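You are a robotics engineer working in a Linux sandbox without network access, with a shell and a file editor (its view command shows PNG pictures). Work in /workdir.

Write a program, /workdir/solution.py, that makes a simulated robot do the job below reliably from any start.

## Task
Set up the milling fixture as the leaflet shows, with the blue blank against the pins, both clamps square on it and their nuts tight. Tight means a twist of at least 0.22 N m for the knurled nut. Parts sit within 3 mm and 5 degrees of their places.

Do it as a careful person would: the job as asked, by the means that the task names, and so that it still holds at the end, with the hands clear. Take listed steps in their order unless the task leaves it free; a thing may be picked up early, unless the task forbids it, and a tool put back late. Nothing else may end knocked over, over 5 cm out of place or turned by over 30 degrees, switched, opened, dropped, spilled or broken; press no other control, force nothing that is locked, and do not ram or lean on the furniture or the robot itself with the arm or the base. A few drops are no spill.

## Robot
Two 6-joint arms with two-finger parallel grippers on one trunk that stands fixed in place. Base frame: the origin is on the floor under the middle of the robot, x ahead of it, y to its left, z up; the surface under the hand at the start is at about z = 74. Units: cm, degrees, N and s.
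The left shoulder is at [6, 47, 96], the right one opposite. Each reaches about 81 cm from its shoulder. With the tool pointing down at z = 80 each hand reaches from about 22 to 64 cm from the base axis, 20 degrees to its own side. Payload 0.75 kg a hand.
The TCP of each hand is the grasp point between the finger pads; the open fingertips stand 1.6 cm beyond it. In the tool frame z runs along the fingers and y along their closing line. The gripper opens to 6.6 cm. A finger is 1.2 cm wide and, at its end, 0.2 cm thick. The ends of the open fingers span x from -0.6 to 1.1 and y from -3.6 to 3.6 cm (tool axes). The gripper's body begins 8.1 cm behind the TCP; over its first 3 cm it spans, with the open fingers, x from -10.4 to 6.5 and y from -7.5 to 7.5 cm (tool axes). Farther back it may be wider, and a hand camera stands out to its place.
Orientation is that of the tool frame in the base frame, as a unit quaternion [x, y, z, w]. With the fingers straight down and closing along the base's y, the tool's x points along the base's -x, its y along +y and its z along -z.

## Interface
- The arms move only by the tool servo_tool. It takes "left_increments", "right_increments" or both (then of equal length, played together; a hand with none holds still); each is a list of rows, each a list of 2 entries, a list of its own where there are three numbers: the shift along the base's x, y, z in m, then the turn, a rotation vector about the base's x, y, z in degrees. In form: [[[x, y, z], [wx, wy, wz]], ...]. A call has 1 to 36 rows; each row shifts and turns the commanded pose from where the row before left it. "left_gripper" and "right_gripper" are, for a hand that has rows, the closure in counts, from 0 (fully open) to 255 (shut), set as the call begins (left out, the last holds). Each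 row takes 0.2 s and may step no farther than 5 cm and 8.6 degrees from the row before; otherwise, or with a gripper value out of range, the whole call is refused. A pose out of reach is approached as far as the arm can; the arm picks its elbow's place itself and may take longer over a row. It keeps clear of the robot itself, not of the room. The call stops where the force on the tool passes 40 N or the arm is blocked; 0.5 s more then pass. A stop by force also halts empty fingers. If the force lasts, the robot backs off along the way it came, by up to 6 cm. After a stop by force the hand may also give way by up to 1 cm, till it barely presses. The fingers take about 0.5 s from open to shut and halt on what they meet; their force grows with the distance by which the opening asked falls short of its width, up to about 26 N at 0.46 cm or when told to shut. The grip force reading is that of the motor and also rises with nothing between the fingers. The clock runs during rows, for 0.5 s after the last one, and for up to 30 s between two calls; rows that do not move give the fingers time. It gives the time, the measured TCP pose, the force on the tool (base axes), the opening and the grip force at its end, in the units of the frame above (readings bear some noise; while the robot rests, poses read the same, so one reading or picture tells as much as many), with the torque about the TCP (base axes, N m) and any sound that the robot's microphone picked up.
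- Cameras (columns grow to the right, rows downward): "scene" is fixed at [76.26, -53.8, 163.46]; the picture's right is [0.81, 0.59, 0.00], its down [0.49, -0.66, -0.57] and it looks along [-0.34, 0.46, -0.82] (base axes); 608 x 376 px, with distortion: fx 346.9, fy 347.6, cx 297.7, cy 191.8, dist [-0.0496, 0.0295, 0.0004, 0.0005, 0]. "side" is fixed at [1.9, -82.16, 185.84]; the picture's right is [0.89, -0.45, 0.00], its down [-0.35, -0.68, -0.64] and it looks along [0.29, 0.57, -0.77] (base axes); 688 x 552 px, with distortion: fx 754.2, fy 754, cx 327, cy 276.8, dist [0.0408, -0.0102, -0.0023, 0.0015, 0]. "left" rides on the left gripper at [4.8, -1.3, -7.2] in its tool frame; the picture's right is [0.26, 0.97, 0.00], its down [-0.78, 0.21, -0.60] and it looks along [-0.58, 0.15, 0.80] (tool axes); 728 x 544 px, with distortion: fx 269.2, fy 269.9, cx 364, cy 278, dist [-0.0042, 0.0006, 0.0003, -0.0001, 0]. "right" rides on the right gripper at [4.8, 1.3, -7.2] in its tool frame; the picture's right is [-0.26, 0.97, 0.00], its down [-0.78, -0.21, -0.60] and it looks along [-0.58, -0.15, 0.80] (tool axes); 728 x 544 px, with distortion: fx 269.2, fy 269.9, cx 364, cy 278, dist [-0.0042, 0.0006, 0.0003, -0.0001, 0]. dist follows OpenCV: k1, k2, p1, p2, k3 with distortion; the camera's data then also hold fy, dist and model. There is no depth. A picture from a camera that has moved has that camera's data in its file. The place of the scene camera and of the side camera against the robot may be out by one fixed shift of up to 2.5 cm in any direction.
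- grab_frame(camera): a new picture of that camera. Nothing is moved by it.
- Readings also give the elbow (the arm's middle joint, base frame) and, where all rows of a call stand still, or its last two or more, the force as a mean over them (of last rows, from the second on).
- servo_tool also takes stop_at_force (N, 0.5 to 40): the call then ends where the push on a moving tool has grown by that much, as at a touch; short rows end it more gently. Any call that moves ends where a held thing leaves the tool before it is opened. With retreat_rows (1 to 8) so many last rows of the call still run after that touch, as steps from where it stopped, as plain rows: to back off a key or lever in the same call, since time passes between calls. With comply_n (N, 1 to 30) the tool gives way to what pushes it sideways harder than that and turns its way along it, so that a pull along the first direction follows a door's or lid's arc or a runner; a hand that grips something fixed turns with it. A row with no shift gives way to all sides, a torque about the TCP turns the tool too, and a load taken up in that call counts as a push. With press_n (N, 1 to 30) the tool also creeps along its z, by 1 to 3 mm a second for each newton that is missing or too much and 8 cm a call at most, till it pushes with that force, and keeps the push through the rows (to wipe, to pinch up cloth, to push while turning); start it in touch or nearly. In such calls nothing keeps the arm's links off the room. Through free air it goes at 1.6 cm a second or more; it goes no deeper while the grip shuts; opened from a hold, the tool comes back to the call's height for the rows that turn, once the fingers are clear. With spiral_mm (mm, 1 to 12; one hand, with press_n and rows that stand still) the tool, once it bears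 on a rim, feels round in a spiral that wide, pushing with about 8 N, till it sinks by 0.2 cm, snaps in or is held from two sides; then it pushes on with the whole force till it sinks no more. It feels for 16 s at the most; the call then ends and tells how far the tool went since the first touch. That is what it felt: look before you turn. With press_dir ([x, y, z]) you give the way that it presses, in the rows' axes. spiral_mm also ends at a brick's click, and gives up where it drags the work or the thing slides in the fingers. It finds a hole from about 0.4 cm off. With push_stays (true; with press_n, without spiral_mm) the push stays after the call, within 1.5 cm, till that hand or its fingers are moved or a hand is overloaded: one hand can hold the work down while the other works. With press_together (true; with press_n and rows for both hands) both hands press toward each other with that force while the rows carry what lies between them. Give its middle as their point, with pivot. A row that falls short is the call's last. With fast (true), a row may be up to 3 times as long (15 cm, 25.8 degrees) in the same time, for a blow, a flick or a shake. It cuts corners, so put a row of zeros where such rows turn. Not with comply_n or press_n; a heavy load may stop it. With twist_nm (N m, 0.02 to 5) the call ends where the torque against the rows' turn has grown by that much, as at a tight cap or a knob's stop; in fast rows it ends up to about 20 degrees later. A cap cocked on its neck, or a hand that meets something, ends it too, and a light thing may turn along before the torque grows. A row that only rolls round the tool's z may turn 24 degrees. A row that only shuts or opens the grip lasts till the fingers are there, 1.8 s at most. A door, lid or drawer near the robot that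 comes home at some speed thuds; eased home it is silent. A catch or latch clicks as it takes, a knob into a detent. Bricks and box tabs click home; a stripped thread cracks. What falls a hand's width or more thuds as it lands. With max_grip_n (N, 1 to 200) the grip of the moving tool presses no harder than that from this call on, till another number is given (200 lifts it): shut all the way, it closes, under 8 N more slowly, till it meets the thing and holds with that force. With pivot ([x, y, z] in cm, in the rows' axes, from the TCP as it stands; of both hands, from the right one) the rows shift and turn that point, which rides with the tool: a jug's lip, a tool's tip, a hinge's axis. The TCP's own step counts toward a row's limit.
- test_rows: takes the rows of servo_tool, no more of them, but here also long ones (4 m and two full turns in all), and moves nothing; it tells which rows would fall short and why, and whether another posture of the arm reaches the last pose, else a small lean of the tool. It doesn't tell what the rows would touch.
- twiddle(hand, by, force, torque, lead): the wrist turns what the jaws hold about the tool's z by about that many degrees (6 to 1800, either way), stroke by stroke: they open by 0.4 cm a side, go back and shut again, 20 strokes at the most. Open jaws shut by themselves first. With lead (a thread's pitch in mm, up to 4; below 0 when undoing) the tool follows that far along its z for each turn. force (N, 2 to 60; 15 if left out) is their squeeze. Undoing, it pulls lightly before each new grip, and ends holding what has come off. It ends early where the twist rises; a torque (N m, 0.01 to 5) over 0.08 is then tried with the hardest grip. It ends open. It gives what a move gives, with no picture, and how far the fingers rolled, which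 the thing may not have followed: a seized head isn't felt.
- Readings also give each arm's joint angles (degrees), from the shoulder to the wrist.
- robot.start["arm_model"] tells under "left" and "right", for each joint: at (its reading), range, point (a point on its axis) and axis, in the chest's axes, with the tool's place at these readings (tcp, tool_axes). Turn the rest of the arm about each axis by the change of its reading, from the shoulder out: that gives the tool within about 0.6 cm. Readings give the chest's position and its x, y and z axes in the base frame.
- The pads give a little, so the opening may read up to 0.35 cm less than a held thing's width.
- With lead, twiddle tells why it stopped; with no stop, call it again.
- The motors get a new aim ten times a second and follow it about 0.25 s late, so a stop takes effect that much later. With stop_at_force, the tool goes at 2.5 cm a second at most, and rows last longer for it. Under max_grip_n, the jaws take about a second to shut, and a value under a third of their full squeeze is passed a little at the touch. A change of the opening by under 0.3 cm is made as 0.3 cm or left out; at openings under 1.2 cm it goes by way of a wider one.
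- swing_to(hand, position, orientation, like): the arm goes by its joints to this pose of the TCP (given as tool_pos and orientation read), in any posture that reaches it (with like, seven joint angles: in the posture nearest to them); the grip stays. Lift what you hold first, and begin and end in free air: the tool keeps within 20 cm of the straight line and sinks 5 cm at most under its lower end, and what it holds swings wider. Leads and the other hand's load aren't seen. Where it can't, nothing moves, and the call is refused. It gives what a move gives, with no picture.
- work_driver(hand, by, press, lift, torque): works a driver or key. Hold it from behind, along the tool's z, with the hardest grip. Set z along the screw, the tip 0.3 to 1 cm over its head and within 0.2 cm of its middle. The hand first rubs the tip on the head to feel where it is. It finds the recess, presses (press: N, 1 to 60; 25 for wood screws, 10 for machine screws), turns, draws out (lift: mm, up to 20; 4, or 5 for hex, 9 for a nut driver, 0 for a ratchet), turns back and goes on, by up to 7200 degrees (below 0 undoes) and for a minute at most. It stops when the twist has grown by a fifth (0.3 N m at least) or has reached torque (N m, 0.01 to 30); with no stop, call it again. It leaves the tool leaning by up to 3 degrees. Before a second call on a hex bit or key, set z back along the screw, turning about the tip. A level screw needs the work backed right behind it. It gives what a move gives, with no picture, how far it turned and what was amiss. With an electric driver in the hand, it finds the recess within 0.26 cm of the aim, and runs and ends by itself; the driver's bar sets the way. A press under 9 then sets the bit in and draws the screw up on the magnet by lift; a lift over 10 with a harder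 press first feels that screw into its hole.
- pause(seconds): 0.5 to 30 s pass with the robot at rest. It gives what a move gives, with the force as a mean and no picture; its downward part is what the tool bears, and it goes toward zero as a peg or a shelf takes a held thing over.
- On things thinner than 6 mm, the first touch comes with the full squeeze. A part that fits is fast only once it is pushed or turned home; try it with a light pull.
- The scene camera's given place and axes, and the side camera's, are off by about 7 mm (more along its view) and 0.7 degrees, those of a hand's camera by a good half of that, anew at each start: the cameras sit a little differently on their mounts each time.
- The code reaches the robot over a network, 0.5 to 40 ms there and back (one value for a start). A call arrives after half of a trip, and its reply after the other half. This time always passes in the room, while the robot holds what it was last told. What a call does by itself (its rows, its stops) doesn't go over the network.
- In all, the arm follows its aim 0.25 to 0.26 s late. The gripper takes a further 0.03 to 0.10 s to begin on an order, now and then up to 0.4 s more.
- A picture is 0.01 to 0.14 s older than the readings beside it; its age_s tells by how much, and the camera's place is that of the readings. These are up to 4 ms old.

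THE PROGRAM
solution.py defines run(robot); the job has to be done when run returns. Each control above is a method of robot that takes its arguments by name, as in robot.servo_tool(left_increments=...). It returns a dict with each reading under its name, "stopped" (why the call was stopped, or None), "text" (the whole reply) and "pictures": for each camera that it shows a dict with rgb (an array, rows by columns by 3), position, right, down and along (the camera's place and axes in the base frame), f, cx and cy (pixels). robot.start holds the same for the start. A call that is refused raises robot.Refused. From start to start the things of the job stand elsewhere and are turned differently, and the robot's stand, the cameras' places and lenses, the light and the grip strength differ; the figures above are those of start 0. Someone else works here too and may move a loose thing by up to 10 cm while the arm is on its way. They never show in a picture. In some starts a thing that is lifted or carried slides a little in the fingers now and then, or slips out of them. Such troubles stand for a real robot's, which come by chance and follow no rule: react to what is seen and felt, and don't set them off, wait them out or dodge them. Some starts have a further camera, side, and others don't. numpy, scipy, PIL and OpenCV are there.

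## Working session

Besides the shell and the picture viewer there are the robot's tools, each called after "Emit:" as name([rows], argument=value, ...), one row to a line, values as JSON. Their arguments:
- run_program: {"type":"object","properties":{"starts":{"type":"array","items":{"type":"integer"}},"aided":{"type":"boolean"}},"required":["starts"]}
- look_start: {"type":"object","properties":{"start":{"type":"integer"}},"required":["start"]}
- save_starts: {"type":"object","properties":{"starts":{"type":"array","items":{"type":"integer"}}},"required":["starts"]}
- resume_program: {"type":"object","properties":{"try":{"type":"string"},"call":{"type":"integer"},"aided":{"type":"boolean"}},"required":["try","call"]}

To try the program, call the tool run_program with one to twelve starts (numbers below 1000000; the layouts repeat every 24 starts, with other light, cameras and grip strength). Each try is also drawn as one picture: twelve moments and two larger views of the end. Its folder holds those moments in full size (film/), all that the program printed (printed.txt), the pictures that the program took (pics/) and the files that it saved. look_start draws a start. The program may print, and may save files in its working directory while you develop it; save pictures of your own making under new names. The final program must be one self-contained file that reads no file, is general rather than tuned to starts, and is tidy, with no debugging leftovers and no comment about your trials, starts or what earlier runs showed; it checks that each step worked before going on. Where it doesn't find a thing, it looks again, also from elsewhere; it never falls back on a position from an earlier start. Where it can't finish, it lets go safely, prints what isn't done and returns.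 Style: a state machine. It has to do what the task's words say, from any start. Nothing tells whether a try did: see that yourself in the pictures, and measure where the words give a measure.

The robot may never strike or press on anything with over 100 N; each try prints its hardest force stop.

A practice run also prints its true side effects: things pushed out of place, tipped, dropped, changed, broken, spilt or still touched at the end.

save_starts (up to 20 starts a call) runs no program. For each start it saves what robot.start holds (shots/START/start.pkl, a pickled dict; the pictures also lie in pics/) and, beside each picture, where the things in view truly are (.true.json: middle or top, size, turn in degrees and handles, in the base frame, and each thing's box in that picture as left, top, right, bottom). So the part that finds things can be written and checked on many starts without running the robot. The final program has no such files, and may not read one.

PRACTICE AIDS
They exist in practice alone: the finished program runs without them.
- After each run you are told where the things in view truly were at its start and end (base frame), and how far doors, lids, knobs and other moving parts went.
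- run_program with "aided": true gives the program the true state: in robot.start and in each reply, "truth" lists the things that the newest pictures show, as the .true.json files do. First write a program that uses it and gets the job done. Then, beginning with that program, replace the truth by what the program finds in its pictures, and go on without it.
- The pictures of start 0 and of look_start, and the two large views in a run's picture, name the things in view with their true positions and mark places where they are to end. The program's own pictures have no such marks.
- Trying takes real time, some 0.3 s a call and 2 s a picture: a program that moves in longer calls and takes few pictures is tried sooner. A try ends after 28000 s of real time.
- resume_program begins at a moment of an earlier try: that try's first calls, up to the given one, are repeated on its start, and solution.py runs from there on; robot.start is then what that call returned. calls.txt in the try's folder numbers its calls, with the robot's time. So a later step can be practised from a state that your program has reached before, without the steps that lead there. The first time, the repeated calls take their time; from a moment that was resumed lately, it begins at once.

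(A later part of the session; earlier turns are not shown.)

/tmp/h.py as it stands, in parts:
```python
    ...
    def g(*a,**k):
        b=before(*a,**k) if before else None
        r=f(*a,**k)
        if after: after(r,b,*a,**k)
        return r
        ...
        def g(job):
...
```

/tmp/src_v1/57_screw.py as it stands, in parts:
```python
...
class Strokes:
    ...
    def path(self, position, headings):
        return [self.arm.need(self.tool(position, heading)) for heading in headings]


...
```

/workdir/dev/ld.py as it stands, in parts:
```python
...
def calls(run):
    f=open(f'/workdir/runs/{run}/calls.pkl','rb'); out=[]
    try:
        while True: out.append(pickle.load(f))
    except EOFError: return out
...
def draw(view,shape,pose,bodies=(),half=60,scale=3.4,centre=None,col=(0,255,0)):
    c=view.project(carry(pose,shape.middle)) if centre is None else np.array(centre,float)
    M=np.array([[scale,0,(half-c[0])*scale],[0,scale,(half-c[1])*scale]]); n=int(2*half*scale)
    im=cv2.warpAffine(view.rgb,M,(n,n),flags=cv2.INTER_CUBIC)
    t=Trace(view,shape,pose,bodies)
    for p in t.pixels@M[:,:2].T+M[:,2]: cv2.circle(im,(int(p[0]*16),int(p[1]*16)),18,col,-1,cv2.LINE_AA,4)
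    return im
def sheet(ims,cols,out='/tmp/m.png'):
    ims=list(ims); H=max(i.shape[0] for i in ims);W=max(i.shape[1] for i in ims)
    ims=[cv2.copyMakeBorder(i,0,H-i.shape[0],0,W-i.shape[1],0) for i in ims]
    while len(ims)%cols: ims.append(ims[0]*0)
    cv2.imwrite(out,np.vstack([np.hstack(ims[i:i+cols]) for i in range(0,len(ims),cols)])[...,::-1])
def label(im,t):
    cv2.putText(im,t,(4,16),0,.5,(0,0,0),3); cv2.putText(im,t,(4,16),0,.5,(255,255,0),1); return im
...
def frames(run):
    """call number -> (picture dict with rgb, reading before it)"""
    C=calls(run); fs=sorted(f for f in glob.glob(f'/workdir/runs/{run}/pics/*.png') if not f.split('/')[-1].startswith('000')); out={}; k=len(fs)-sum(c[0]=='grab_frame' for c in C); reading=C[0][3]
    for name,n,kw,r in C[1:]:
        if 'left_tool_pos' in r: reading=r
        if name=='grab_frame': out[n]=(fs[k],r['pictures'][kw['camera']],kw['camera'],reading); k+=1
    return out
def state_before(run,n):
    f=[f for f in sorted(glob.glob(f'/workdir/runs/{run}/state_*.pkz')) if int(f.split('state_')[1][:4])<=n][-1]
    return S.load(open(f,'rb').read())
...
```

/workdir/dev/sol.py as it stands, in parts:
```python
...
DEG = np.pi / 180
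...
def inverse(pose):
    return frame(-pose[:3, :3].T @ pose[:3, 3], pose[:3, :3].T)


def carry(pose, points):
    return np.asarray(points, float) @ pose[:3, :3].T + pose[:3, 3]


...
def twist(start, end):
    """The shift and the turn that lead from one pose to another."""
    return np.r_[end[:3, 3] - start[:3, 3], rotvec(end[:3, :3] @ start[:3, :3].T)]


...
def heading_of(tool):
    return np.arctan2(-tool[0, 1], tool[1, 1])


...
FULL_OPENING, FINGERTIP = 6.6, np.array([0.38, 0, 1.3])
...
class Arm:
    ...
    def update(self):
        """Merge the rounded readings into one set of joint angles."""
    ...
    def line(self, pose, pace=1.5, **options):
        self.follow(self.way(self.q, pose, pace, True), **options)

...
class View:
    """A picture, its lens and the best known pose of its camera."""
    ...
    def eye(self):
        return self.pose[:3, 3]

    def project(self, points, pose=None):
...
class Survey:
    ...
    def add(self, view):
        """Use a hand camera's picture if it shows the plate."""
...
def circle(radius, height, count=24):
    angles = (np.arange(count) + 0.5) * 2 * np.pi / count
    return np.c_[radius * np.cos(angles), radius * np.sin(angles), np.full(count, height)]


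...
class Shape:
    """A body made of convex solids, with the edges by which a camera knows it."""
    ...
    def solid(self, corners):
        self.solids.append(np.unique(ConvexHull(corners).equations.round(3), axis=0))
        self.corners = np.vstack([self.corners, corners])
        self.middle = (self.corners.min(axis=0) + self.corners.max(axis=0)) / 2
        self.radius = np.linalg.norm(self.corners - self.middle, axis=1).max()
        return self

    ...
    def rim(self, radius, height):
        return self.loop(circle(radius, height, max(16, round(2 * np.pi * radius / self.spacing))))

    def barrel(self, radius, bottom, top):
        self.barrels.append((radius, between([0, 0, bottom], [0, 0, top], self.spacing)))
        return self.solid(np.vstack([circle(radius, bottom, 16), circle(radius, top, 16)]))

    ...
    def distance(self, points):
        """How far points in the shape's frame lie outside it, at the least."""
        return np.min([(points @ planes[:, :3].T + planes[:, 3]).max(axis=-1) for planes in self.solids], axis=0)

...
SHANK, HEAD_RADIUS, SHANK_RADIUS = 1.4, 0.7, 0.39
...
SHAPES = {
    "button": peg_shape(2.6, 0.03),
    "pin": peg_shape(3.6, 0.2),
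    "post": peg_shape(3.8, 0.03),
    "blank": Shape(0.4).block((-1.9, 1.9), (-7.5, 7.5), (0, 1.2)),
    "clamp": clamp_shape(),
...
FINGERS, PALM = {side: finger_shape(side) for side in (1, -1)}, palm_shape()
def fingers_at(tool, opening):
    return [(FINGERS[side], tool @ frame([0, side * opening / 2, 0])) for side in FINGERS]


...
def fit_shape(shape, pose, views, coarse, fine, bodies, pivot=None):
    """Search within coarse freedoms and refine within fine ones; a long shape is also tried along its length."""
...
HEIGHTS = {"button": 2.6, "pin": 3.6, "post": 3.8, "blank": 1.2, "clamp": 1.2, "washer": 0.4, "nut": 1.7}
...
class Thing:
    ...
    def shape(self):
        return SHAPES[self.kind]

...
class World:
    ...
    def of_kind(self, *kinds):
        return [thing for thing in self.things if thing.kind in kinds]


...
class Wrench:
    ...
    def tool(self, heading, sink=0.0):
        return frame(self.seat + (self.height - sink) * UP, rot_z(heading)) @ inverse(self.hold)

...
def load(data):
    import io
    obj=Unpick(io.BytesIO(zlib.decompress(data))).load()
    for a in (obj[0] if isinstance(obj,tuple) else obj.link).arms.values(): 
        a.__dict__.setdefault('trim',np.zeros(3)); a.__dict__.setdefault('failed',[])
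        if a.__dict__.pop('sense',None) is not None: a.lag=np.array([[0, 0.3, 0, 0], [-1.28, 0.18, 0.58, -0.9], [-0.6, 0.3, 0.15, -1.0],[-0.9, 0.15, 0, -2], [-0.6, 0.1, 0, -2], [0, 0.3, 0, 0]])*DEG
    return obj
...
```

View /tmp/m.png

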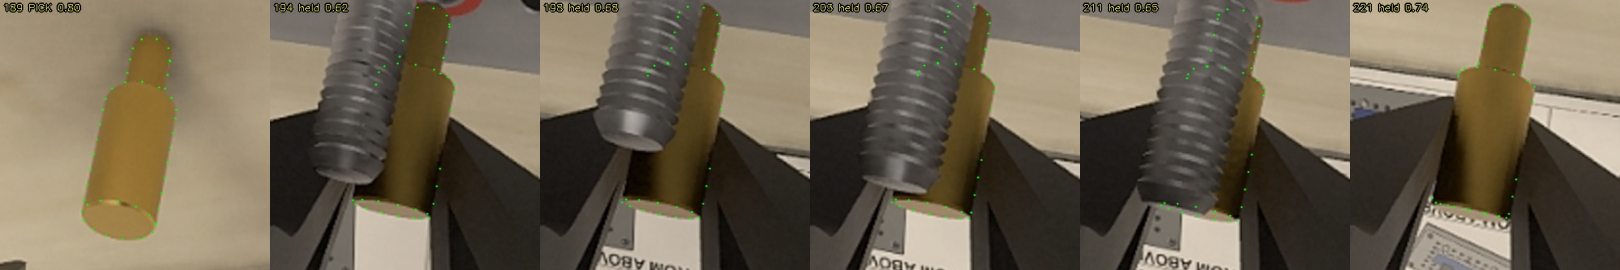

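```bash
cd /workdir; cat > dev/t41.py <<'EOF'
import sys; sys.path.insert(0,'/workdir/dev')
from ld import *
for run,n0,ns,side in (('030_start47',187,(195,196,201,207,208,215,216),'left'),('030_start49',182,(192,193,199,205,206,211,212,222),'left')):
    job=state_before(run,n0); C={c[1]:c for c in calls(run)}; arm=job.link.arms[side]; W=job.world
    for n in ns:
        job.link.reading=C[n][3]; arm.update(); T=arm.pose; out=[]
        for st in W.of_kind('stud'):
            P=carry(st.pose,st.shape.skin); L=carry(inverse(T),P)
            for name,(sh,pose) in zip(('f+','f-','palm'),[*fingers_at(T,arm.width),(PALM,T)]):
                d=sh.distance(carry(inverse(pose),P)); out.append((round(float(d.min()),2),name,L[d.argmin()].round(1).tolist()))
        print(run[-2:],n,f'h{heading_of(T)/DEG:.0f}',arm.width,sorted(out)[:2])
EOF
python3 dev/t41.py
```

```text
47 195 h-15 1.24 [(-0.09, 'f-', [1.7, -1.1, -2.6]), (1.56, 'f+', [3.0, -0.6, -1.8])]
47 196 h-16 1.24 [(-0.14, 'f-', [1.8, -1.2, -3.0]), (1.43, 'f+', [3.0, -0.5, -2.2])]
47 201 h-16 1.24 [(-0.11, 'f-', [1.8, -1.2, -3.1]), (1.41, 'f+', [3.1, -0.5, -2.3])]
47 207 h-16 1.24 [(-0.01, 'f-', [1.9, -1.1, -3.3]), (1.24, 'f+', [2.9, -0.3, -2.3])]
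47 208 h-16 1.24 [(0.0, 'f-', [1.7, -1.1, -3.5]), (1.22, 'f+', [2.9, -0.3, -2.4])]
47 215 h-17 1.24 [(-0.01, 'f-', [1.9, -1.0, -3.0]), (1.2, 'f+', [2.8, -0.3, -2.2])]
47 216 h-17 1.27 [(-0.03, 'f-', [1.9, -1.1, -3.1]), (1.25, 'f+', [2.8, -0.3, -2.3])]
49 192 h-16 1.24 [(-0.01, 'f-', [1.8, -1.1, -2.5]), (1.55, 'f+', [3.1, -0.7, -1.6])]
49 193 h-16 1.24 [(-0.14, 'f-', [1.8, -1.2, -3.2]), (1.46, 'f+', [3.0, -0.5, -2.2])]
49 199 h-16 1.24 [(-0.12, 'f-', [1.8, -1.2, -3.0]), (1.42, 'f+', [3.0, -0.5, -2.0])]
49 205 h-16 1.24 [(-0.11, 'f-', [1.8, -1.2, -3.2]), (1.39, 'f+', [3.0, -0.4, -2.2])]
49 206 h-15 1.24 [(0.13, 'f-', [1.9, -0.9, -3.0]), (1.05, 'f+', [2.6, -0.1, -2.1])]
49 211 h-15 1.24 [(-0.14, 'f-', [1.8, -1.2, -3.3]), (1.44, 'f+', [3.0, -0.5, -2.2])]
49 212 h-11 1.24 [(0.28, 'f-', [2.6, -1.1, -4.1]), (1.73, 'palm', [3.2, -1.2, -4.6])]
49 222 h-60 1.24 [(0.52, 'f-', [-0.1, -3.2, -2.8]), (3.48, 'palm', [0.0, -3.4, -2.9])]
```

```bash
cd /workdir; awk -F'[][ ]' '$2>=272 && $2<=350 || $2>=560 && $2<=591' runs/030_start49/log.txt | grep -v PRINT | cut -c1-150; awk -F'[][ ]' '$2>=231 && $2<=297' runs/030_start44/log.txt | grep -v PRINT | cut -c1-150; grep -h "pushed home" runs/026*/log.txt runs/030*/log.txt | cut -d' ' -f6- | tr '\n' ' '
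```

```text
[272 451] search -> CHOOSE [55.26 -0.52 76.31] [('blank', 66.0, -41.7, 74.4)]
[272 451] ===== 8 blank [ 66.02 -41.69  74.39] right cost 6.3 open 5.2/4.9 pick [ 66.33 -41.19  75.84] h58 l35 drop [52.87 -0.11 79.55] h89 l35  cpu 0
[274 456]  see PICK blank 0.95 [0.4 1.  0.3] -0.0 trim [0. 0. 0.]
[276 460]  took [-0.8 -1.9 -0.1] w 3.76
[278 466]  at [0.3 2.7 4.3]
[279 466]  held 0.77 [-0.7 -0.1 -0.1] [-0.  -0.2 -0. ] trim [0. 0. 0.] w 3.76 
[282 469]  aligned [1.5 1.5 5.3] [ 0.6 -0.4 -0.3] F [ 8.7  6.9 -4.2]
[283 470]  brought [1.3 1.6 1.5] [ 0.5 -0.2 -0.2] F [-7.2 -6.2  0.2]
[285 472]  brought [0.3 0.6 1. ] [ 0.4 -0.2  0. ] F [-1.5 -0.1  2.9]
[286 474]  brought [ 6.8 -7.9  0.9] [-0.1 -0.1 -0.5] F [ -9.7 -11.2   3.3]
[287 474]  NOTE pushed home [4.  1.7 0.2]
[290 477]  see PLACED1 blank 0.90 [3.4 0.3 0. ] -0.4
[295 487]  at [1.2 1.9 6.4]
[296 487]  see PLACED3 blank 0.84 [3.6 0.6 0. ] -0.4
[296 487] !!! TROUBLE check the blank does not sit in its place
[298 489] recover -> CHOOSE
[298 489] ===== 8 blank [53.22 -0.64 78.11] right cost 10.3 open 5.2/4.9 pick [53.23 -0.05 79.55] h89 l35 drop [52.87 -0.11 79.55] h89 l35  cpu 0
[300 494]  see PICK blank 0.89 [-0.2 -0.1 -0.2] 0.1 trim [-0.1 -0.1  0.1]
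[302 497]  took [1.4 0.2 0.2] w 3.76
[305 500]  held 0.74 [-0.8 -0.1  0.2] [-0.2 -0.3 -0.1] trim [ 0.  -0.3  0.2] w 3.76 
[308 503]  aligned [0.8 2.2 2.1] [ 0.6 -0.2  0.1] F [ 6.9  4.7 -2.5]
[309 505]  brought [ 0.3  0.7 -2. ] [ 0.2  0.  -0.1] F [-7.5 -5.   0.2]
[310 506]  brought [1.4 1.7 1.7] [ 0.3 -0.5 -0.1] F [2.7 3.  6.1]
[311 507]  brought [ 9.1 -8.   1.2] [-0.  -0.3 -0.7] F [ -8.8 -10.9   3.5]
[312 508]  NOTE pushed home [5.6 1.2 0.7]
[315 510]  see PLACED1 blank 0.90 [5.1 0.5 0. ] -0.6
[320 521]  at [1.  1.6 4. ]
[321 521]  see PLACED3 blank 0.85 [5.2 0.8 0. ] -0.6
[321 521] !!! TROUBLE check the blank does not sit in its place
[323 523] recover -> CHOOSE
[323 523] ===== 8 blank [53.38 -0.61 78.11] right cost 10.5 open 5.2/4.9 pick [53.4  -0.02 79.55] h89 l35 drop [52.87 -0.11 79.55] h89 l35  cpu 0
[325 527]  see PICK blank 0.90 [-0.1  0.1 -0.3] -0.0 trim [ 0.1 -0.   0. ]
[329 532]  took [ 1.5 -0.2  1.8] w 3.76
[332 536]  held 0.78 [ 1.2 -0.1 -2. ] [-0.6 -0.3  0.2] trim [0. 0. 0.] w 3.76 
[335 539]  aligned [2.7 0.2 5.9] [ 0.6 -0.4 -0.3] F [-8.1 -6.5 -0.9]
[336 540]  brought [1.7 1.7 4.2] [ 0.5 -0.8 -0. ] F [ 0.7 -0.2 -0.5]
[339 543]  brought [0.1 1.  1.8] [ 0.3 -0.4  0.1] F [-1.3  0.5  6.4]
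[340 544]  brought [  7.8 -10.1   1.5] [-0.3 -0.2 -0.4] F [-10.  -12.7   4.5]
[341 545]  NOTE pushed home [ 4.6 -0.6  0.8]
[344 548]  see PLACED1 blank 0.89 [4.3 0.4 0. ] -0.5
[349 558]  at [1.5 1.6 5.1]
[350 558]  see PLACED3 blank 0.84 [4.5 1.  0. ] -0.5
[350 558] !!! TROUBLE check the blank does not sit in its place
[561 837] recover -> CHOOSE
[561 837] ===== 8 blank [53.35 -0.6  78.11] right cost 10.4 open 5.2/4.9 pick [53.36 -0.01 79.55] h89 l35 drop [52.87 -0.11 79.55] h89 l35  cpu 0
[563 842]  see PICK blank 0.90 [-0.   0.  -0.2] -0.0 trim [-0.   0.1  0.1]
[567 847]  took [-1.7 -0.6 -3. ] w 3.76
[570 850]  held 0.78 [-2.  -0.1  0.6] [-0.1  0.1 -0.3] trim [-0.3 -0.3  0.1] w 3.76 
[572 852]  aligned [-0.   0.1 -1. ] [-0.1  0.4 -0.2] F [-7.4 -5.9 -1.2]
[573 853]  brought [-0.2  0.6  0.7] [ 0.4 -0.  -0.2] F [0.8 0.7 0.4]
[574 855]  brought [-0.2  0.5  1.2] [ 0.  -0.1  0.3] F [-8.8 -5.3  2.8]
[575 856]  brought [ 5.6 -6.4  1.2] [-0.1 -0.1 -0.2] F [-8.1 -9.7  3.6]
[576 857]  NOTE pushed home [2.  3.2 0.7]
[579 859]  see PLACED1 blank 0.90 [1.6 0.3 0. ] -0.1
[579 859] ===== 9 clamp [ 54.93 -16.73  74.55] right cost 5.9 open 3.8/3.8 pick [ 54.92 -16.73  75.89] h-15 l10 drop [39.   -6.01 75.85] h90 l10 RELAY
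[581 866]  see PICK clamp 0.75 [-0.1 -0.3 -0.8] 0.0 trim [0. 0. 0.]
[583 869]  took [-0.3  0.6  0.8] w 2.38
[586 876]  held 0.70 [ 0.1 -0.2 -0.1] [-0.  -0.4 -0.2] trim [0. 0. 0.] w 2.38 
[587 877]  aligned [-0.6 -0.6 -1.6] [-0.2  0.1  0.1] F [-2.7 -4.6  0.5]
[588 879]  brought [ 0.2 -0.3  2.9] [-0.1 -0.1 -0.1] F [-2.7 -4.2  7.2]
[591 882]  see CHECK clamp 0.79 [-0.3 -0.5 -0.3] -0.3 trim [0. 0. 0.]
[591 882] ===== 9 clamp [38.97 -6.05 74.48] left cost 1.7 open 3.8/3.5 pick [38.97 -5.6  75.87] h-90 l45 drop [57.05  3.46 80.7 ] h-1 l45  cpu 0
[231 372]  see PLACED1 post 0.68 [-0. -0.  0.] 0.0
[231 372] ===== 8 blank [ 65.25 -41.79  74.64] right cost 0.3 open 5.2/4.9 pick [ 65.25 -41.78  76.05] h57 l18 drop [ 37.68 -15.03  79.64] h90 l18  cp
[233 376]  see PICK blank 0.95 [ 0.8  1.  -0.4] -0.0 trim [0. 0. 0.]
[235 379]  took [-0.5 -1.   0.9] w 3.75
[238 385]  held 0.88 [-3.2 -0.   0.5] [-0.2  0.2 -0.6] trim [ 0.  -0.2 -0.2] w 3.75 
[241 388]  aligned [0.3 1.6 1. ] [ 0.3 -0.1  0.2] F [ 2.6  2.  -1.5]
[242 389]  brought [1.2 0.5 0.2] [ 0.2 -0.1  0.1] F [-0.2  0.4 -0.1]
[243 390]  brought [0.6 0.3 0.7] [ 0.3 -0.1 -0.2] F [-0.6 -1.2  4.7]
[244 392]  brought [ 5.9 -7.   0.4] [ 0.1 -0.2 -0.9] F [-4.1 -8.6  6.1]
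[245 393]  NOTE pushed home [ 2.7  3.1 -0.3]
[248 395]  see PLACED1 blank 0.88 [ 2.2 -0.1  0. ] -0.8
[254 406]  see PLACED3 blank 0.81 [2.2 0.4 0. ] -0.7
[254 406] !!! TROUBLE check the blank does not sit in its place
[256 408] recover -> CHOOSE
[256 408] ===== 8 blank [ 37.91 -15.    78.23] right cost 0.1 open 5.2/4.9 pick [ 37.91 -14.62  79.43] h89 l0 drop [ 37.68 -14.65  79.43] h90 l0  cpu 
[258 412]  see PICK blank 0.92 [ 0.  -0.1  0. ] -0.0 trim [ 0. -0. -0.]
[260 415]  took [ 0.5 -0.5  1. ] w 3.75
[263 419]  held 0.91 [ 0.6  0.  -0. ] [-0.  -0.   0.1] trim [-0.  -0.1 -0.1] w 3.75 
[266 422]  aligned [ 0.8 -1.   0.2] [-0.   0.1 -0.1] F [-1.5 -1.1 -3.2]
[267 423]  brought [ 1.3 -0.3  0.4] [ 0.  -0.  -0.2] F [-0.3  0.9 -1.3]
[269 425]  brought [ 0.3 -0.4  0.7] [-0.   0.1 -0.2] F [ 0.  -0.7  6.2]
[270 426]  brought [ 5.9 -9.4  0.9] [-0.7  0.1 -0.8] F [ -3.3 -10.4   4.9]
[271 427]  NOTE pushed home [ 2.6  0.5 -0.1]
[274 429]  see PLACED1 blank 0.92 [2.4 0.5 0. ] -0.7
[280 439]  see PLACED3 blank 0.80 [2.4 0.3 0. ] -0.7
[280 439] !!! TROUBLE check the blank does not sit in its place
[282 442] recover -> CHOOSE
[282 442] ===== 8 blank [ 37.92 -15.    78.23] right cost 0.1 open 5.2/4.9 pick [ 37.93 -14.62  79.43] h89 l0 drop [ 37.68 -14.65  79.43] h90 l0  cpu 
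[284 446]  see PICK blank 0.92 [-0.1 -0.   0.1] -0.1 trim [ 0.1 -0.   0.1]
[286 449]  took [0.8 0.3 0.4] w 3.75
[289 452]  held 0.92 [-0.7 -0.   0.1] [ 0.   0.1 -0.1] trim [ 0.  -0.1 -0.2] w 3.75 
[290 454]  aligned [-0.3  0.3  1.3] [0.1 0.  0. ] F [ 0.7  0.4 -0.3]
[291 455]  brought [-0.3  0.5  1. ] [ 0.1 -0.   0. ] F [0.1 0.8 0.2]
[292 456]  brought [0.  0.3 0.6] [ 0.1 -0.1  0. ] F [-1.5 -0.8  3.8]
[293 458]  brought [ 5.3 -8.6  0.5] [-0.8  0.2 -0.7] F [-3.8 -9.2  5.3]
[294 459]  NOTE pushed home [ 2.3  1.3 -0.4]
[297 461]  see PLACED1 blank 0.93 [1.8 0.3 0. ] -0.5
[297 461] ===== 9 clamp [ 59.24 -25.65  74.64] right cost 0.4 open 3.8/3.5 pick [ 59.23 -25.66  75.98] h56 l10 drop [ 42.31 -10.84  80.76] h180 l10  c
home [-1.6  0.   2.9] home [-1.   1.3  1.5] home [ 5.   0.9 -0.2] home [ 1.2  3.2 -0.6] home [-1.2  1.2  1.7] home [ 1.7  1.5 -0.2] home [ 2.7  3.1 -0.3] home [ 2.6  0.5 -0.1] home [ 2.3  1.3 -0.4] home [-0.8  1.4  2.1] home [ 2.4  2.  -0.1] home [-1.1  1.4  1.6] home [ 1.1  0.4 -0.7] home [4.  1.7 0.2] home [5.6 1.2 0.7] home [ 4.6 -0.6  0.8] home [ 5.3 -0.2  0.3] home [5.7 0.5 0.7] home [ 4.2 -0.2  0.6] home [ 5. -1.  1.] home [4.1 0.2 0.2] home [ 4.6 -0.8  0.6] home [5.6 1.8 0.1] home [5.1 0.2 0.3] home [2.  3.2 0.7] home [-0.6  0.6  2.9] 
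```

```bash
cd /workdir; cat >> dev/ld.py <<'EOF'
def dataset(kinds,pat='*'):
    out=[]
    for f in sorted(glob.glob(f'/tmp/ds_{pat}.pkl')):
        for d in pickle.load(open(f,'rb')):
            if d['kind'] in kinds and d['views']:
                vs=[]
                for x in d['views']:
                    v=View.__new__(View); v.__dict__.update(x); v.field=v.colours=None; v.fingers=fingers_at(v.tool,v.opening); vs.append(v)
                d['views']=vs; d['B']=[(SHAPES[k],p) for k,p in d['bodies']]; out.append(d)
    return out
EOF
cat > dev/t42.py <<'EOF'
import sys; sys.path.insert(0,'/workdir/dev')
from ld import *
D=[d for d in dataset(['button']) if d['upright']]; print(len(D))
ims=[]
for d in D[::2][:24]:
    v=d['views'][0]; sh=SHAPES['button']; im=draw(v,sh,v.tool@d['grasp'],half=50,scale=2.6,centre=v.project(carry(v.tool,FINGERTIP)))
    ims.append(label(np.uint8(255*(im/255)**.6),d['run'][-2:]+' '+d['head'].split('] ')[2][:9]+v.line[4:9]))
sheet(ims,6)
EOF
python3 dev/t42.py
```

```text
43
```

View /tmp/m.png

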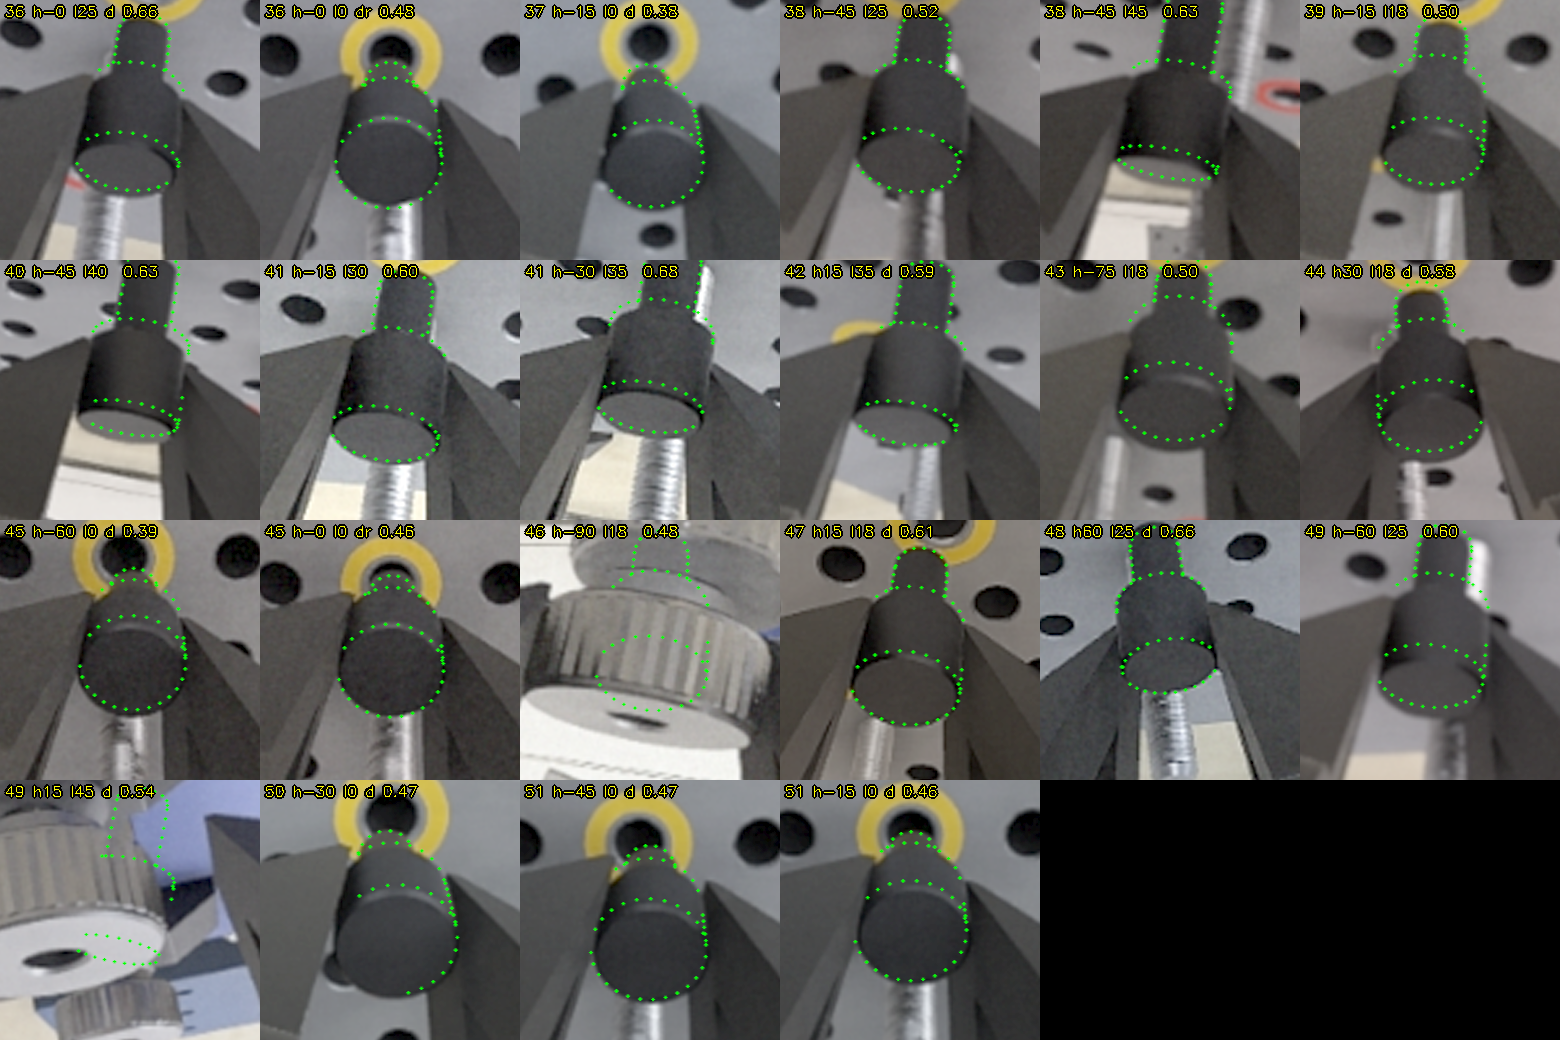

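```bash
cd /workdir; python3 - <<'EOF'
p='dev/ld.py'; s=open(p).read()
s=s.replace("""if not f.split('/')[-1].startswith('000')); out""","""if not f.split('/')[-1].startswith('000')); fs.sort(key=lambda f:int(f.split('/')[-1].split('_')[0])); out""")
open(p,'w').write(s)
EOF
python3 dev/ds.py 030_start46 & python3 dev/ds.py 030_start49; wait
cat > dev/t43.py <<'EOF'
import sys; sys.path.insert(0,'/workdir/dev')
from ld import *
kind=sys.argv[1]; L=HEIGHTS[kind]
D=[d for d in dataset([kind]) if d['upright']][::1 if kind=='button' else 2]
def shape_of(bevel,tip,outer,inner,neck=0):
    s=Shape(0.16).barrel(SHANK_RADIUS,tip,SHANK).barrel(HEAD_RADIUS,SHANK,L-bevel).rim(SHANK_RADIUS,tip).rim(HEAD_RADIUS,SHANK)
    if outer: s.rim(HEAD_RADIUS,L-bevel)
    if inner: s.solid(np.vstack([circle(HEAD_RADIUS,L-bevel,16),circle(HEAD_RADIUS-bevel,L,16)])); s.rim(HEAD_RADIUS-bevel,L)
    return s
for par in eval(sys.argv[2]):
    sh=shape_of(*par); R=[]
    for d in D:
        v=d['views'][0]; axes,pinch=np.kron(np.eye(2),v.tool[:3,:3].T),carry(v.tool,FINGERTIP)
        sl=axes[[0,2,4]]*np.array([.2,.2,4*DEG])[:,None]; se=axes*np.array([.3,.06,.3,DEG,5*DEG,DEG])[:,None]
        P,s=fit_shape(sh,v.tool@d['grasp'],[v],sl,se,d['B'],pinch); g=inverse(v.tool)@P
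        lean=abs(float(d['head'].split('] ')[2].split()[1][1:]))
        R.append([lean,s,*(10*(carry(g@inverse(d['grasp']),FINGERTIP)-FINGERTIP)[[0,2]]),twist(d['grasp'],g)[4]/DEG])
    R=np.array(R); lo=R[:,0]<15
    print(kind,par,'lean<15',lo.sum(),np.median(R[lo,1:],0),'sd',R[lo,2:].std(0),' rest',np.median(R[~lo,1:],0),'sd',R[~lo,2:].std(0),flush=True)
EOF
python3 dev/t43.py button "[(.03,.18,1,0),(.06,.18,1,0),(.1,.18,1,0),(.06,.18,0,1),(.1,.18,0,1),(.06,.18,1,1),(.1,.18,1,1),(.03,.1,1,0),(.03,.26,1,0)]" & python3 dev/t43.py post "[(.03,.18,1,0),(.06,.18,1,0),(.1,.18,1,0),(.06,.18,0,1),(.06,.18,1,1),(.1,.18,1,1),(.03,.1,1,0),(.03,.26,1,0)]"; wait
```

```text
030_start49 28
030_start46 24
post (0.03, 0.18, 1, 0) lean<15 4 [ 0.61 -0.04 -0.74  1.7 ] sd [0.58 0.99 1.12]  rest [ 0.74 -0.37 -0.23  2.24] sd [1.42 1.26 1.51]
post (0.06, 0.18, 1, 0) lean<15 4 [ 0.6  -0.02 -1.1   1.94] sd [0.62 0.95 0.82]  rest [ 0.73 -0.23 -0.76  2.28] sd [1.46 1.41 1.66]
post (0.1, 0.18, 1, 0) lean<15 4 [ 0.61  0.11 -1.57  2.08] sd [0.58 1.01 1.05]  rest [ 0.7  -0.41 -1.27  2.93] sd [1.16 1.55 2.98]
post (0.06, 0.18, 0, 1) lean<15 4 [ 0.62  0.54 -1.97  0.48] sd [0.94 1.35 0.64]  rest [ 0.72 -0.25 -0.2   0.47] sd [1.34 1.24 1.57]
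post (0.06, 0.18, 1, 1) lean<15 4 [ 0.65  0.42 -1.75  0.56] sd [0.77 1.35 1.43]  rest [ 0.67 -0.28 -0.36  1.59] sd [1.31 1.18 1.31]
post (0.1, 0.18, 1, 1) lean<15 4 [ 0.57  0.51 -2.3   1.12] sd [0.93 1.61 1.45]  rest [ 0.63 -0.25 -0.61  1.57] sd [1.29 1.25 2.02]
post (0.03, 0.1, 1, 0) lean<15 4 [ 0.6  -0.02 -1.1   0.88] sd [0.57 0.83 0.85]  rest [ 0.74 -0.52 -0.02  1.22] sd [1.38 1.15 1.49]
post (0.03, 0.26, 1, 0) lean<15 4 [ 0.63  0.02 -0.72  2.04] sd [0.44 1.   1.43]  rest [ 0.71 -0.47  0.01  2.65] sd [1.36 1.22 1.83]
button (0.03, 0.18, 1, 0) lean<15 15 [ 0.43 -0.2  -0.49  2.58] sd [0.64 1.23 1.41]  rest [ 0.57 -0.75 -0.44  3.48] sd [0.7  0.86 0.51]
button (0.06, 0.18, 1, 0) lean<15 15 [ 0.43 -0.26 -0.87  3.16] sd [0.61 1.14 1.39]  rest [ 0.56 -0.58 -0.9   3.96] sd [0.72 0.91 0.58]
button (0.1, 0.18, 1, 0) lean<15 15 [ 0.45 -0.05 -1.31  3.47] sd [0.61 1.04 1.27]  rest [ 0.53 -0.47 -1.58  4.38] sd [0.75 1.01 0.87]
button (0.06, 0.18, 0, 1) lean<15 15 [ 0.49  0.56 -2.13  0.58] sd [0.61 1.19 0.45]  rest [ 0.58 -0.   -1.49  0.68] sd [0.65 0.79 0.38]
button (0.1, 0.18, 0, 1) lean<15 15 [ 0.44  0.9  -3.43 -0.88] sd [0.61 1.26 1.03]  rest [ 0.55  0.35 -2.22 -0.37] sd [0.7  0.97 0.47]
button (0.06, 0.18, 1, 1) lean<15 15 [ 0.44  0.29 -1.49  1.23] sd [0.63 1.07 1.21]  rest [ 0.51 -0.21 -1.29  1.79] sd [0.59 0.82 0.97]
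button (0.1, 0.18, 1, 1) lean<15 15 [ 0.42  0.71 -2.11  0.6 ] sd [0.83 1.27 2.26]  rest [ 0.47  0.01 -1.78  1.5 ] sd [0.69 0.86 2.44]
button (0.03, 0.1, 1, 0) lean<15 15 [ 0.45 -0.4  -0.46  1.79] sd [0.72 1.19 1.51]  rest [ 0.55 -0.91 -0.31  2.22] sd [0.65 0.81 0.65]
button (0.03, 0.26, 1, 0) lean<15 15 [ 0.43 -0.23 -0.31  3.32] sd [0.64 1.2  1.35]  rest [ 0.54 -0.68 -0.69  4.64] sd [0.74 0.93 1.02]
```

```bash
cd /workdir; python3 - <<'EOF'
import json,glob
seen=set()
for f in glob.glob('shots/0/pics/*.true.json'):
    for t in json.load(open(f))['things']:
        if t['name'] not in seen: seen.add(t['name']); print({k:v for k,v in t.items() if k in('name','size','foot_top_z','centre')})
EOF
cat > dev/t43.py <<'EOF'
import sys; sys.path.insert(0,'/workdir/dev')
from ld import *
kind=sys.argv[1]; L=HEIGHTS[kind]
D=[d for d in dataset([kind]) if d['upright']]
def shape_of(bevel,tip,outer,inner,neck=0,R=.7,r=.39):
    s=Shape(0.16).barrel(r,tip,SHANK+neck).barrel(R,SHANK+neck,L-bevel).rim(r,tip).rim(R,SHANK+neck)
    if outer: s.rim(R,L-bevel)
    if inner: s.solid(np.vstack([circle(R,L-bevel,16),circle(R-bevel,L,16)])); s.rim(R-bevel,L)
    return s
for par in eval(sys.argv[2]):
    sh=shape_of(*par); R=[]
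    for d in D:
        v=d['views'][0]; axes,pinch=np.kron(np.eye(2),v.tool[:3,:3].T),carry(v.tool,FINGERTIP)
        sl=axes[[0,2,4]]*np.array([.2,.2,4*DEG])[:,None]; se=axes*np.array([.3,.06,.3,DEG,5*DEG,DEG])[:,None]
        P,s=fit_shape(sh,v.tool@d['grasp'],[v],sl,se,d['B'],pinch); g=inverse(v.tool)@P
        lean=abs(float(d['head'].split('] ')[2].split()[1][1:]))
        R.append([lean,s,*(10*(carry(g@inverse(d['grasp']),FINGERTIP)-FINGERTIP)[[0,2]]),twist(d['grasp'],g)[4]/DEG])
    R=np.array(R); R=R[R[:,1]>.3]; lo=R[:,0]<15
    print(kind,par,'lean<15',lo.sum(),np.median(R[lo,1:],0),'sd',R[lo,2:].std(0),' rest',np.median(R[~lo,1:],0),'sd',R[~lo,2:].std(0),flush=True)
EOF
(python3 dev/t43.py button "[(.04,.14,0,1),(.06,.14,0,1),(.06,.1,0,1),(.06,.14,0,1,.04),(.06,.14,0,1,0,.71),(.06,.14,0,1,0,.7,.4),(.08,.14,0,1)]"; python3 dev/t43.py post "[(.04,.14,0,1),(.06,.14,0,1),(.06,.1,0,1),(.06,.14,0,1,.04),(.08,.14,0,1)]") > /tmp/o1 & python3 dev/t43.py pin "[(.2,.18,1,1),(.2,.14,1,1),(.2,.14,0,1),(.2,.14,1,0),(.16,.14,1,1),(.12,.14,1,1),(.24,.14,1,1),(.16,.14,0,1),(.12,.14,0,1)]"; wait; cat /tmp/o1
```

```text
{'name': 'rest button', 'centre': [33.8, 24.9, 75.3], 'size': [1.4, 1.4, 2.6], 'foot_top_z': [74.0, 76.6]}
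{'name': 'locating pin', 'centre': [48.7, 27.2, 75.8], 'size': [1.4, 1.4, 3.6], 'foot_top_z': [74.0, 77.6]}
{'name': 'heel post', 'centre': [56.3, -9.9, 75.9], 'size': [1.4, 1.4, 3.8], 'foot_top_z': [74.0, 77.8]}
{'name': 'blued blank', 'centre': [68.9, -28.2, 74.6], 'size': [15.0, 3.8, 1.2], 'foot_top_z': [74.0, 75.2]}
{'name': 'strap clamp', 'centre': [55.8, -29.5, 74.6], 'size': [2.4, 8.0, 1.2], 'foot_top_z': [74.0, 75.2]}
{'name': 'thick washer', 'centre': [29.6, -23.8, 75.9], 'size': [2.2, 2.2, 0.4], 'foot_top_z': [75.7, 76.1]}
{'name': 'knurled nut', 'centre': [37.1, -31.9, 74.8], 'size': [3.0, 3.0, 1.7], 'foot_top_z': [74.0, 75.7]}
{'name': 'pin stand', 'centre': [44.0, 17.0, 75.1], 'size': [14.0, 15.0, 2.2], 'foot_top_z': [74.0, 76.2]}
pin (0.2, 0.18, 1, 1) lean<15 18 [ 0.48 -0.11  0.13  0.65] sd [0.71 0.97 0.2 ]  rest [ 0.46 -0.18 -0.22  0.82] sd [0.72 0.8  0.4 ]
pin (0.2, 0.14, 1, 1) lean<15 18 [ 0.49 -0.15  0.15  0.47] sd [0.71 0.96 0.18]  rest [ 0.47 -0.33 -0.16  0.64] sd [0.76 1.   0.44]
pin (0.2, 0.14, 0, 1) lean<15 18 [ 0.52 -0.26 -0.1   0.64] sd [0.77 1.11 0.27]  rest [ 0.53 -0.35 -0.26  0.55] sd [0.78 1.05 0.67]
pin (0.2, 0.14, 1, 0) lean<15 18 [ 0.46 -0.36  0.8   0.51] sd [0.75 1.05 0.2 ]  rest [ 0.42 -0.62 -0.17  0.76] sd [0.57 1.01 1.18]
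pin (0.16, 0.14, 1, 1) lean<15 18 [ 0.41 -0.39  1.02  0.82] sd [0.69 0.91 0.2 ]  rest [ 0.43 -0.55  0.45  0.75] sd [0.58 0.81 0.38]
pin (0.12, 0.14, 1, 1) lean<15 16 [ 0.36 -0.47  1.47  0.11] sd [0.75 0.97 0.27]  rest [ 0.38 -0.97  0.93  2.72] sd [0.57 0.82 1.35]
pin (0.24, 0.14, 1, 1) lean<15 18 [ 0.45 -0.02 -0.21  0.31] sd [0.68 0.96 0.21]  rest [ 0.41 -0.39 -0.52  0.74] sd [0.56 0.78 0.63]
pin (0.16, 0.14, 0, 1) lean<15 18 [ 0.48 -0.62  1.1   1.71] sd [0.75 1.12 0.26]  rest [ 0.51 -0.67  0.26  1.38] sd [0.74 1.06 0.56]
pin (0.12, 0.14, 0, 1) lean<15 18 [ 0.39 -0.95  1.78  2.53] sd [0.87 1.29 1.18]  rest [ 0.49 -0.78  1.    2.81] sd [0.55 0.78 0.81]
button (0.04, 0.14, 0, 1) lean<15 15 [ 0.47  0.21 -1.36  1.04] sd [0.61 1.19 1.05]  rest [ 0.58 -0.4  -1.07  0.9 ] sd [0.66 0.8  0.33]
button (0.06, 0.14, 0, 1) lean<15 15 [ 0.49  0.47 -2.11  0.36] sd [0.6  1.17 0.92]  rest [ 0.59 -0.19 -1.47  0.21] sd [0.62 0.8  0.26]
button (0.06, 0.1, 0, 1) lean<15 15 [ 0.49  0.41 -2.08  0.07] sd [0.6  1.11 0.59]  rest [ 0.59 -0.34 -1.29 -0.26] sd [0.61 0.83 0.31]
button (0.06, 0.14, 0, 1, 0.04) lean<15 15 [ 0.5   0.57 -2.17  0.44] sd [0.62 1.15 0.91]  rest [ 0.61  0.03 -1.73  0.12] sd [0.63 0.78 0.23]
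button (0.06, 0.14, 0, 1, 0, 0.71) lean<15 15 [ 0.48  0.29 -1.66  0.61] sd [0.6  1.2  0.86]  rest [ 0.59 -0.34 -1.18  0.58] sd [0.62 0.78 0.26]
button (0.06, 0.14, 0, 1, 0, 0.7, 0.4) lean<15 15 [ 0.49  0.42 -2.08  0.15] sd [0.61 1.12 0.83]  rest [ 0.59 -0.27 -1.36  0.01] sd [0.61 0.81 0.3 ]
button (0.08, 0.14, 0, 1) lean<15 15 [ 0.49  0.7  -2.71 -0.47] sd [0.6  1.16 0.46]  rest [ 0.59  0.05 -1.83 -0.32] sd [0.63 0.86 0.33]
post (0.04, 0.14, 0, 1) lean<15 8 [ 0.62  0.53 -1.45  0.38] sd [0.49 1.02 0.4 ]  rest [ 0.74 -0.29 -0.5   0.55] sd [1.24 0.99 1.22]
post (0.06, 0.14, 0, 1) lean<15 8 [ 0.64  0.62 -1.98  0.06] sd [0.47 0.9  0.23]  rest [ 0.73 -0.16 -0.82  0.21] sd [1.28 1.07 1.2 ]
post (0.06, 0.1, 0, 1) lean<15 8 [ 0.64  0.57 -2.   -0.09] sd [0.47 0.9  0.23]  rest [ 0.73 -0.17 -0.8  -0.13] sd [1.28 1.09 1.24]
post (0.06, 0.14, 0, 1, 0.04) lean<15 8 [ 0.64  0.7  -1.98  0.16] sd [0.45 0.88 0.23]  rest [ 0.73  0.01 -0.87  0.18] sd [1.26 0.96 1.16]
post (0.08, 0.14, 0, 1) lean<15 8 [ 0.59  0.68 -2.33 -0.27] sd [0.5  0.78 0.38]  rest [ 0.71  0.   -0.9  -0.21] sd [1.3  1.15 1.33]
```

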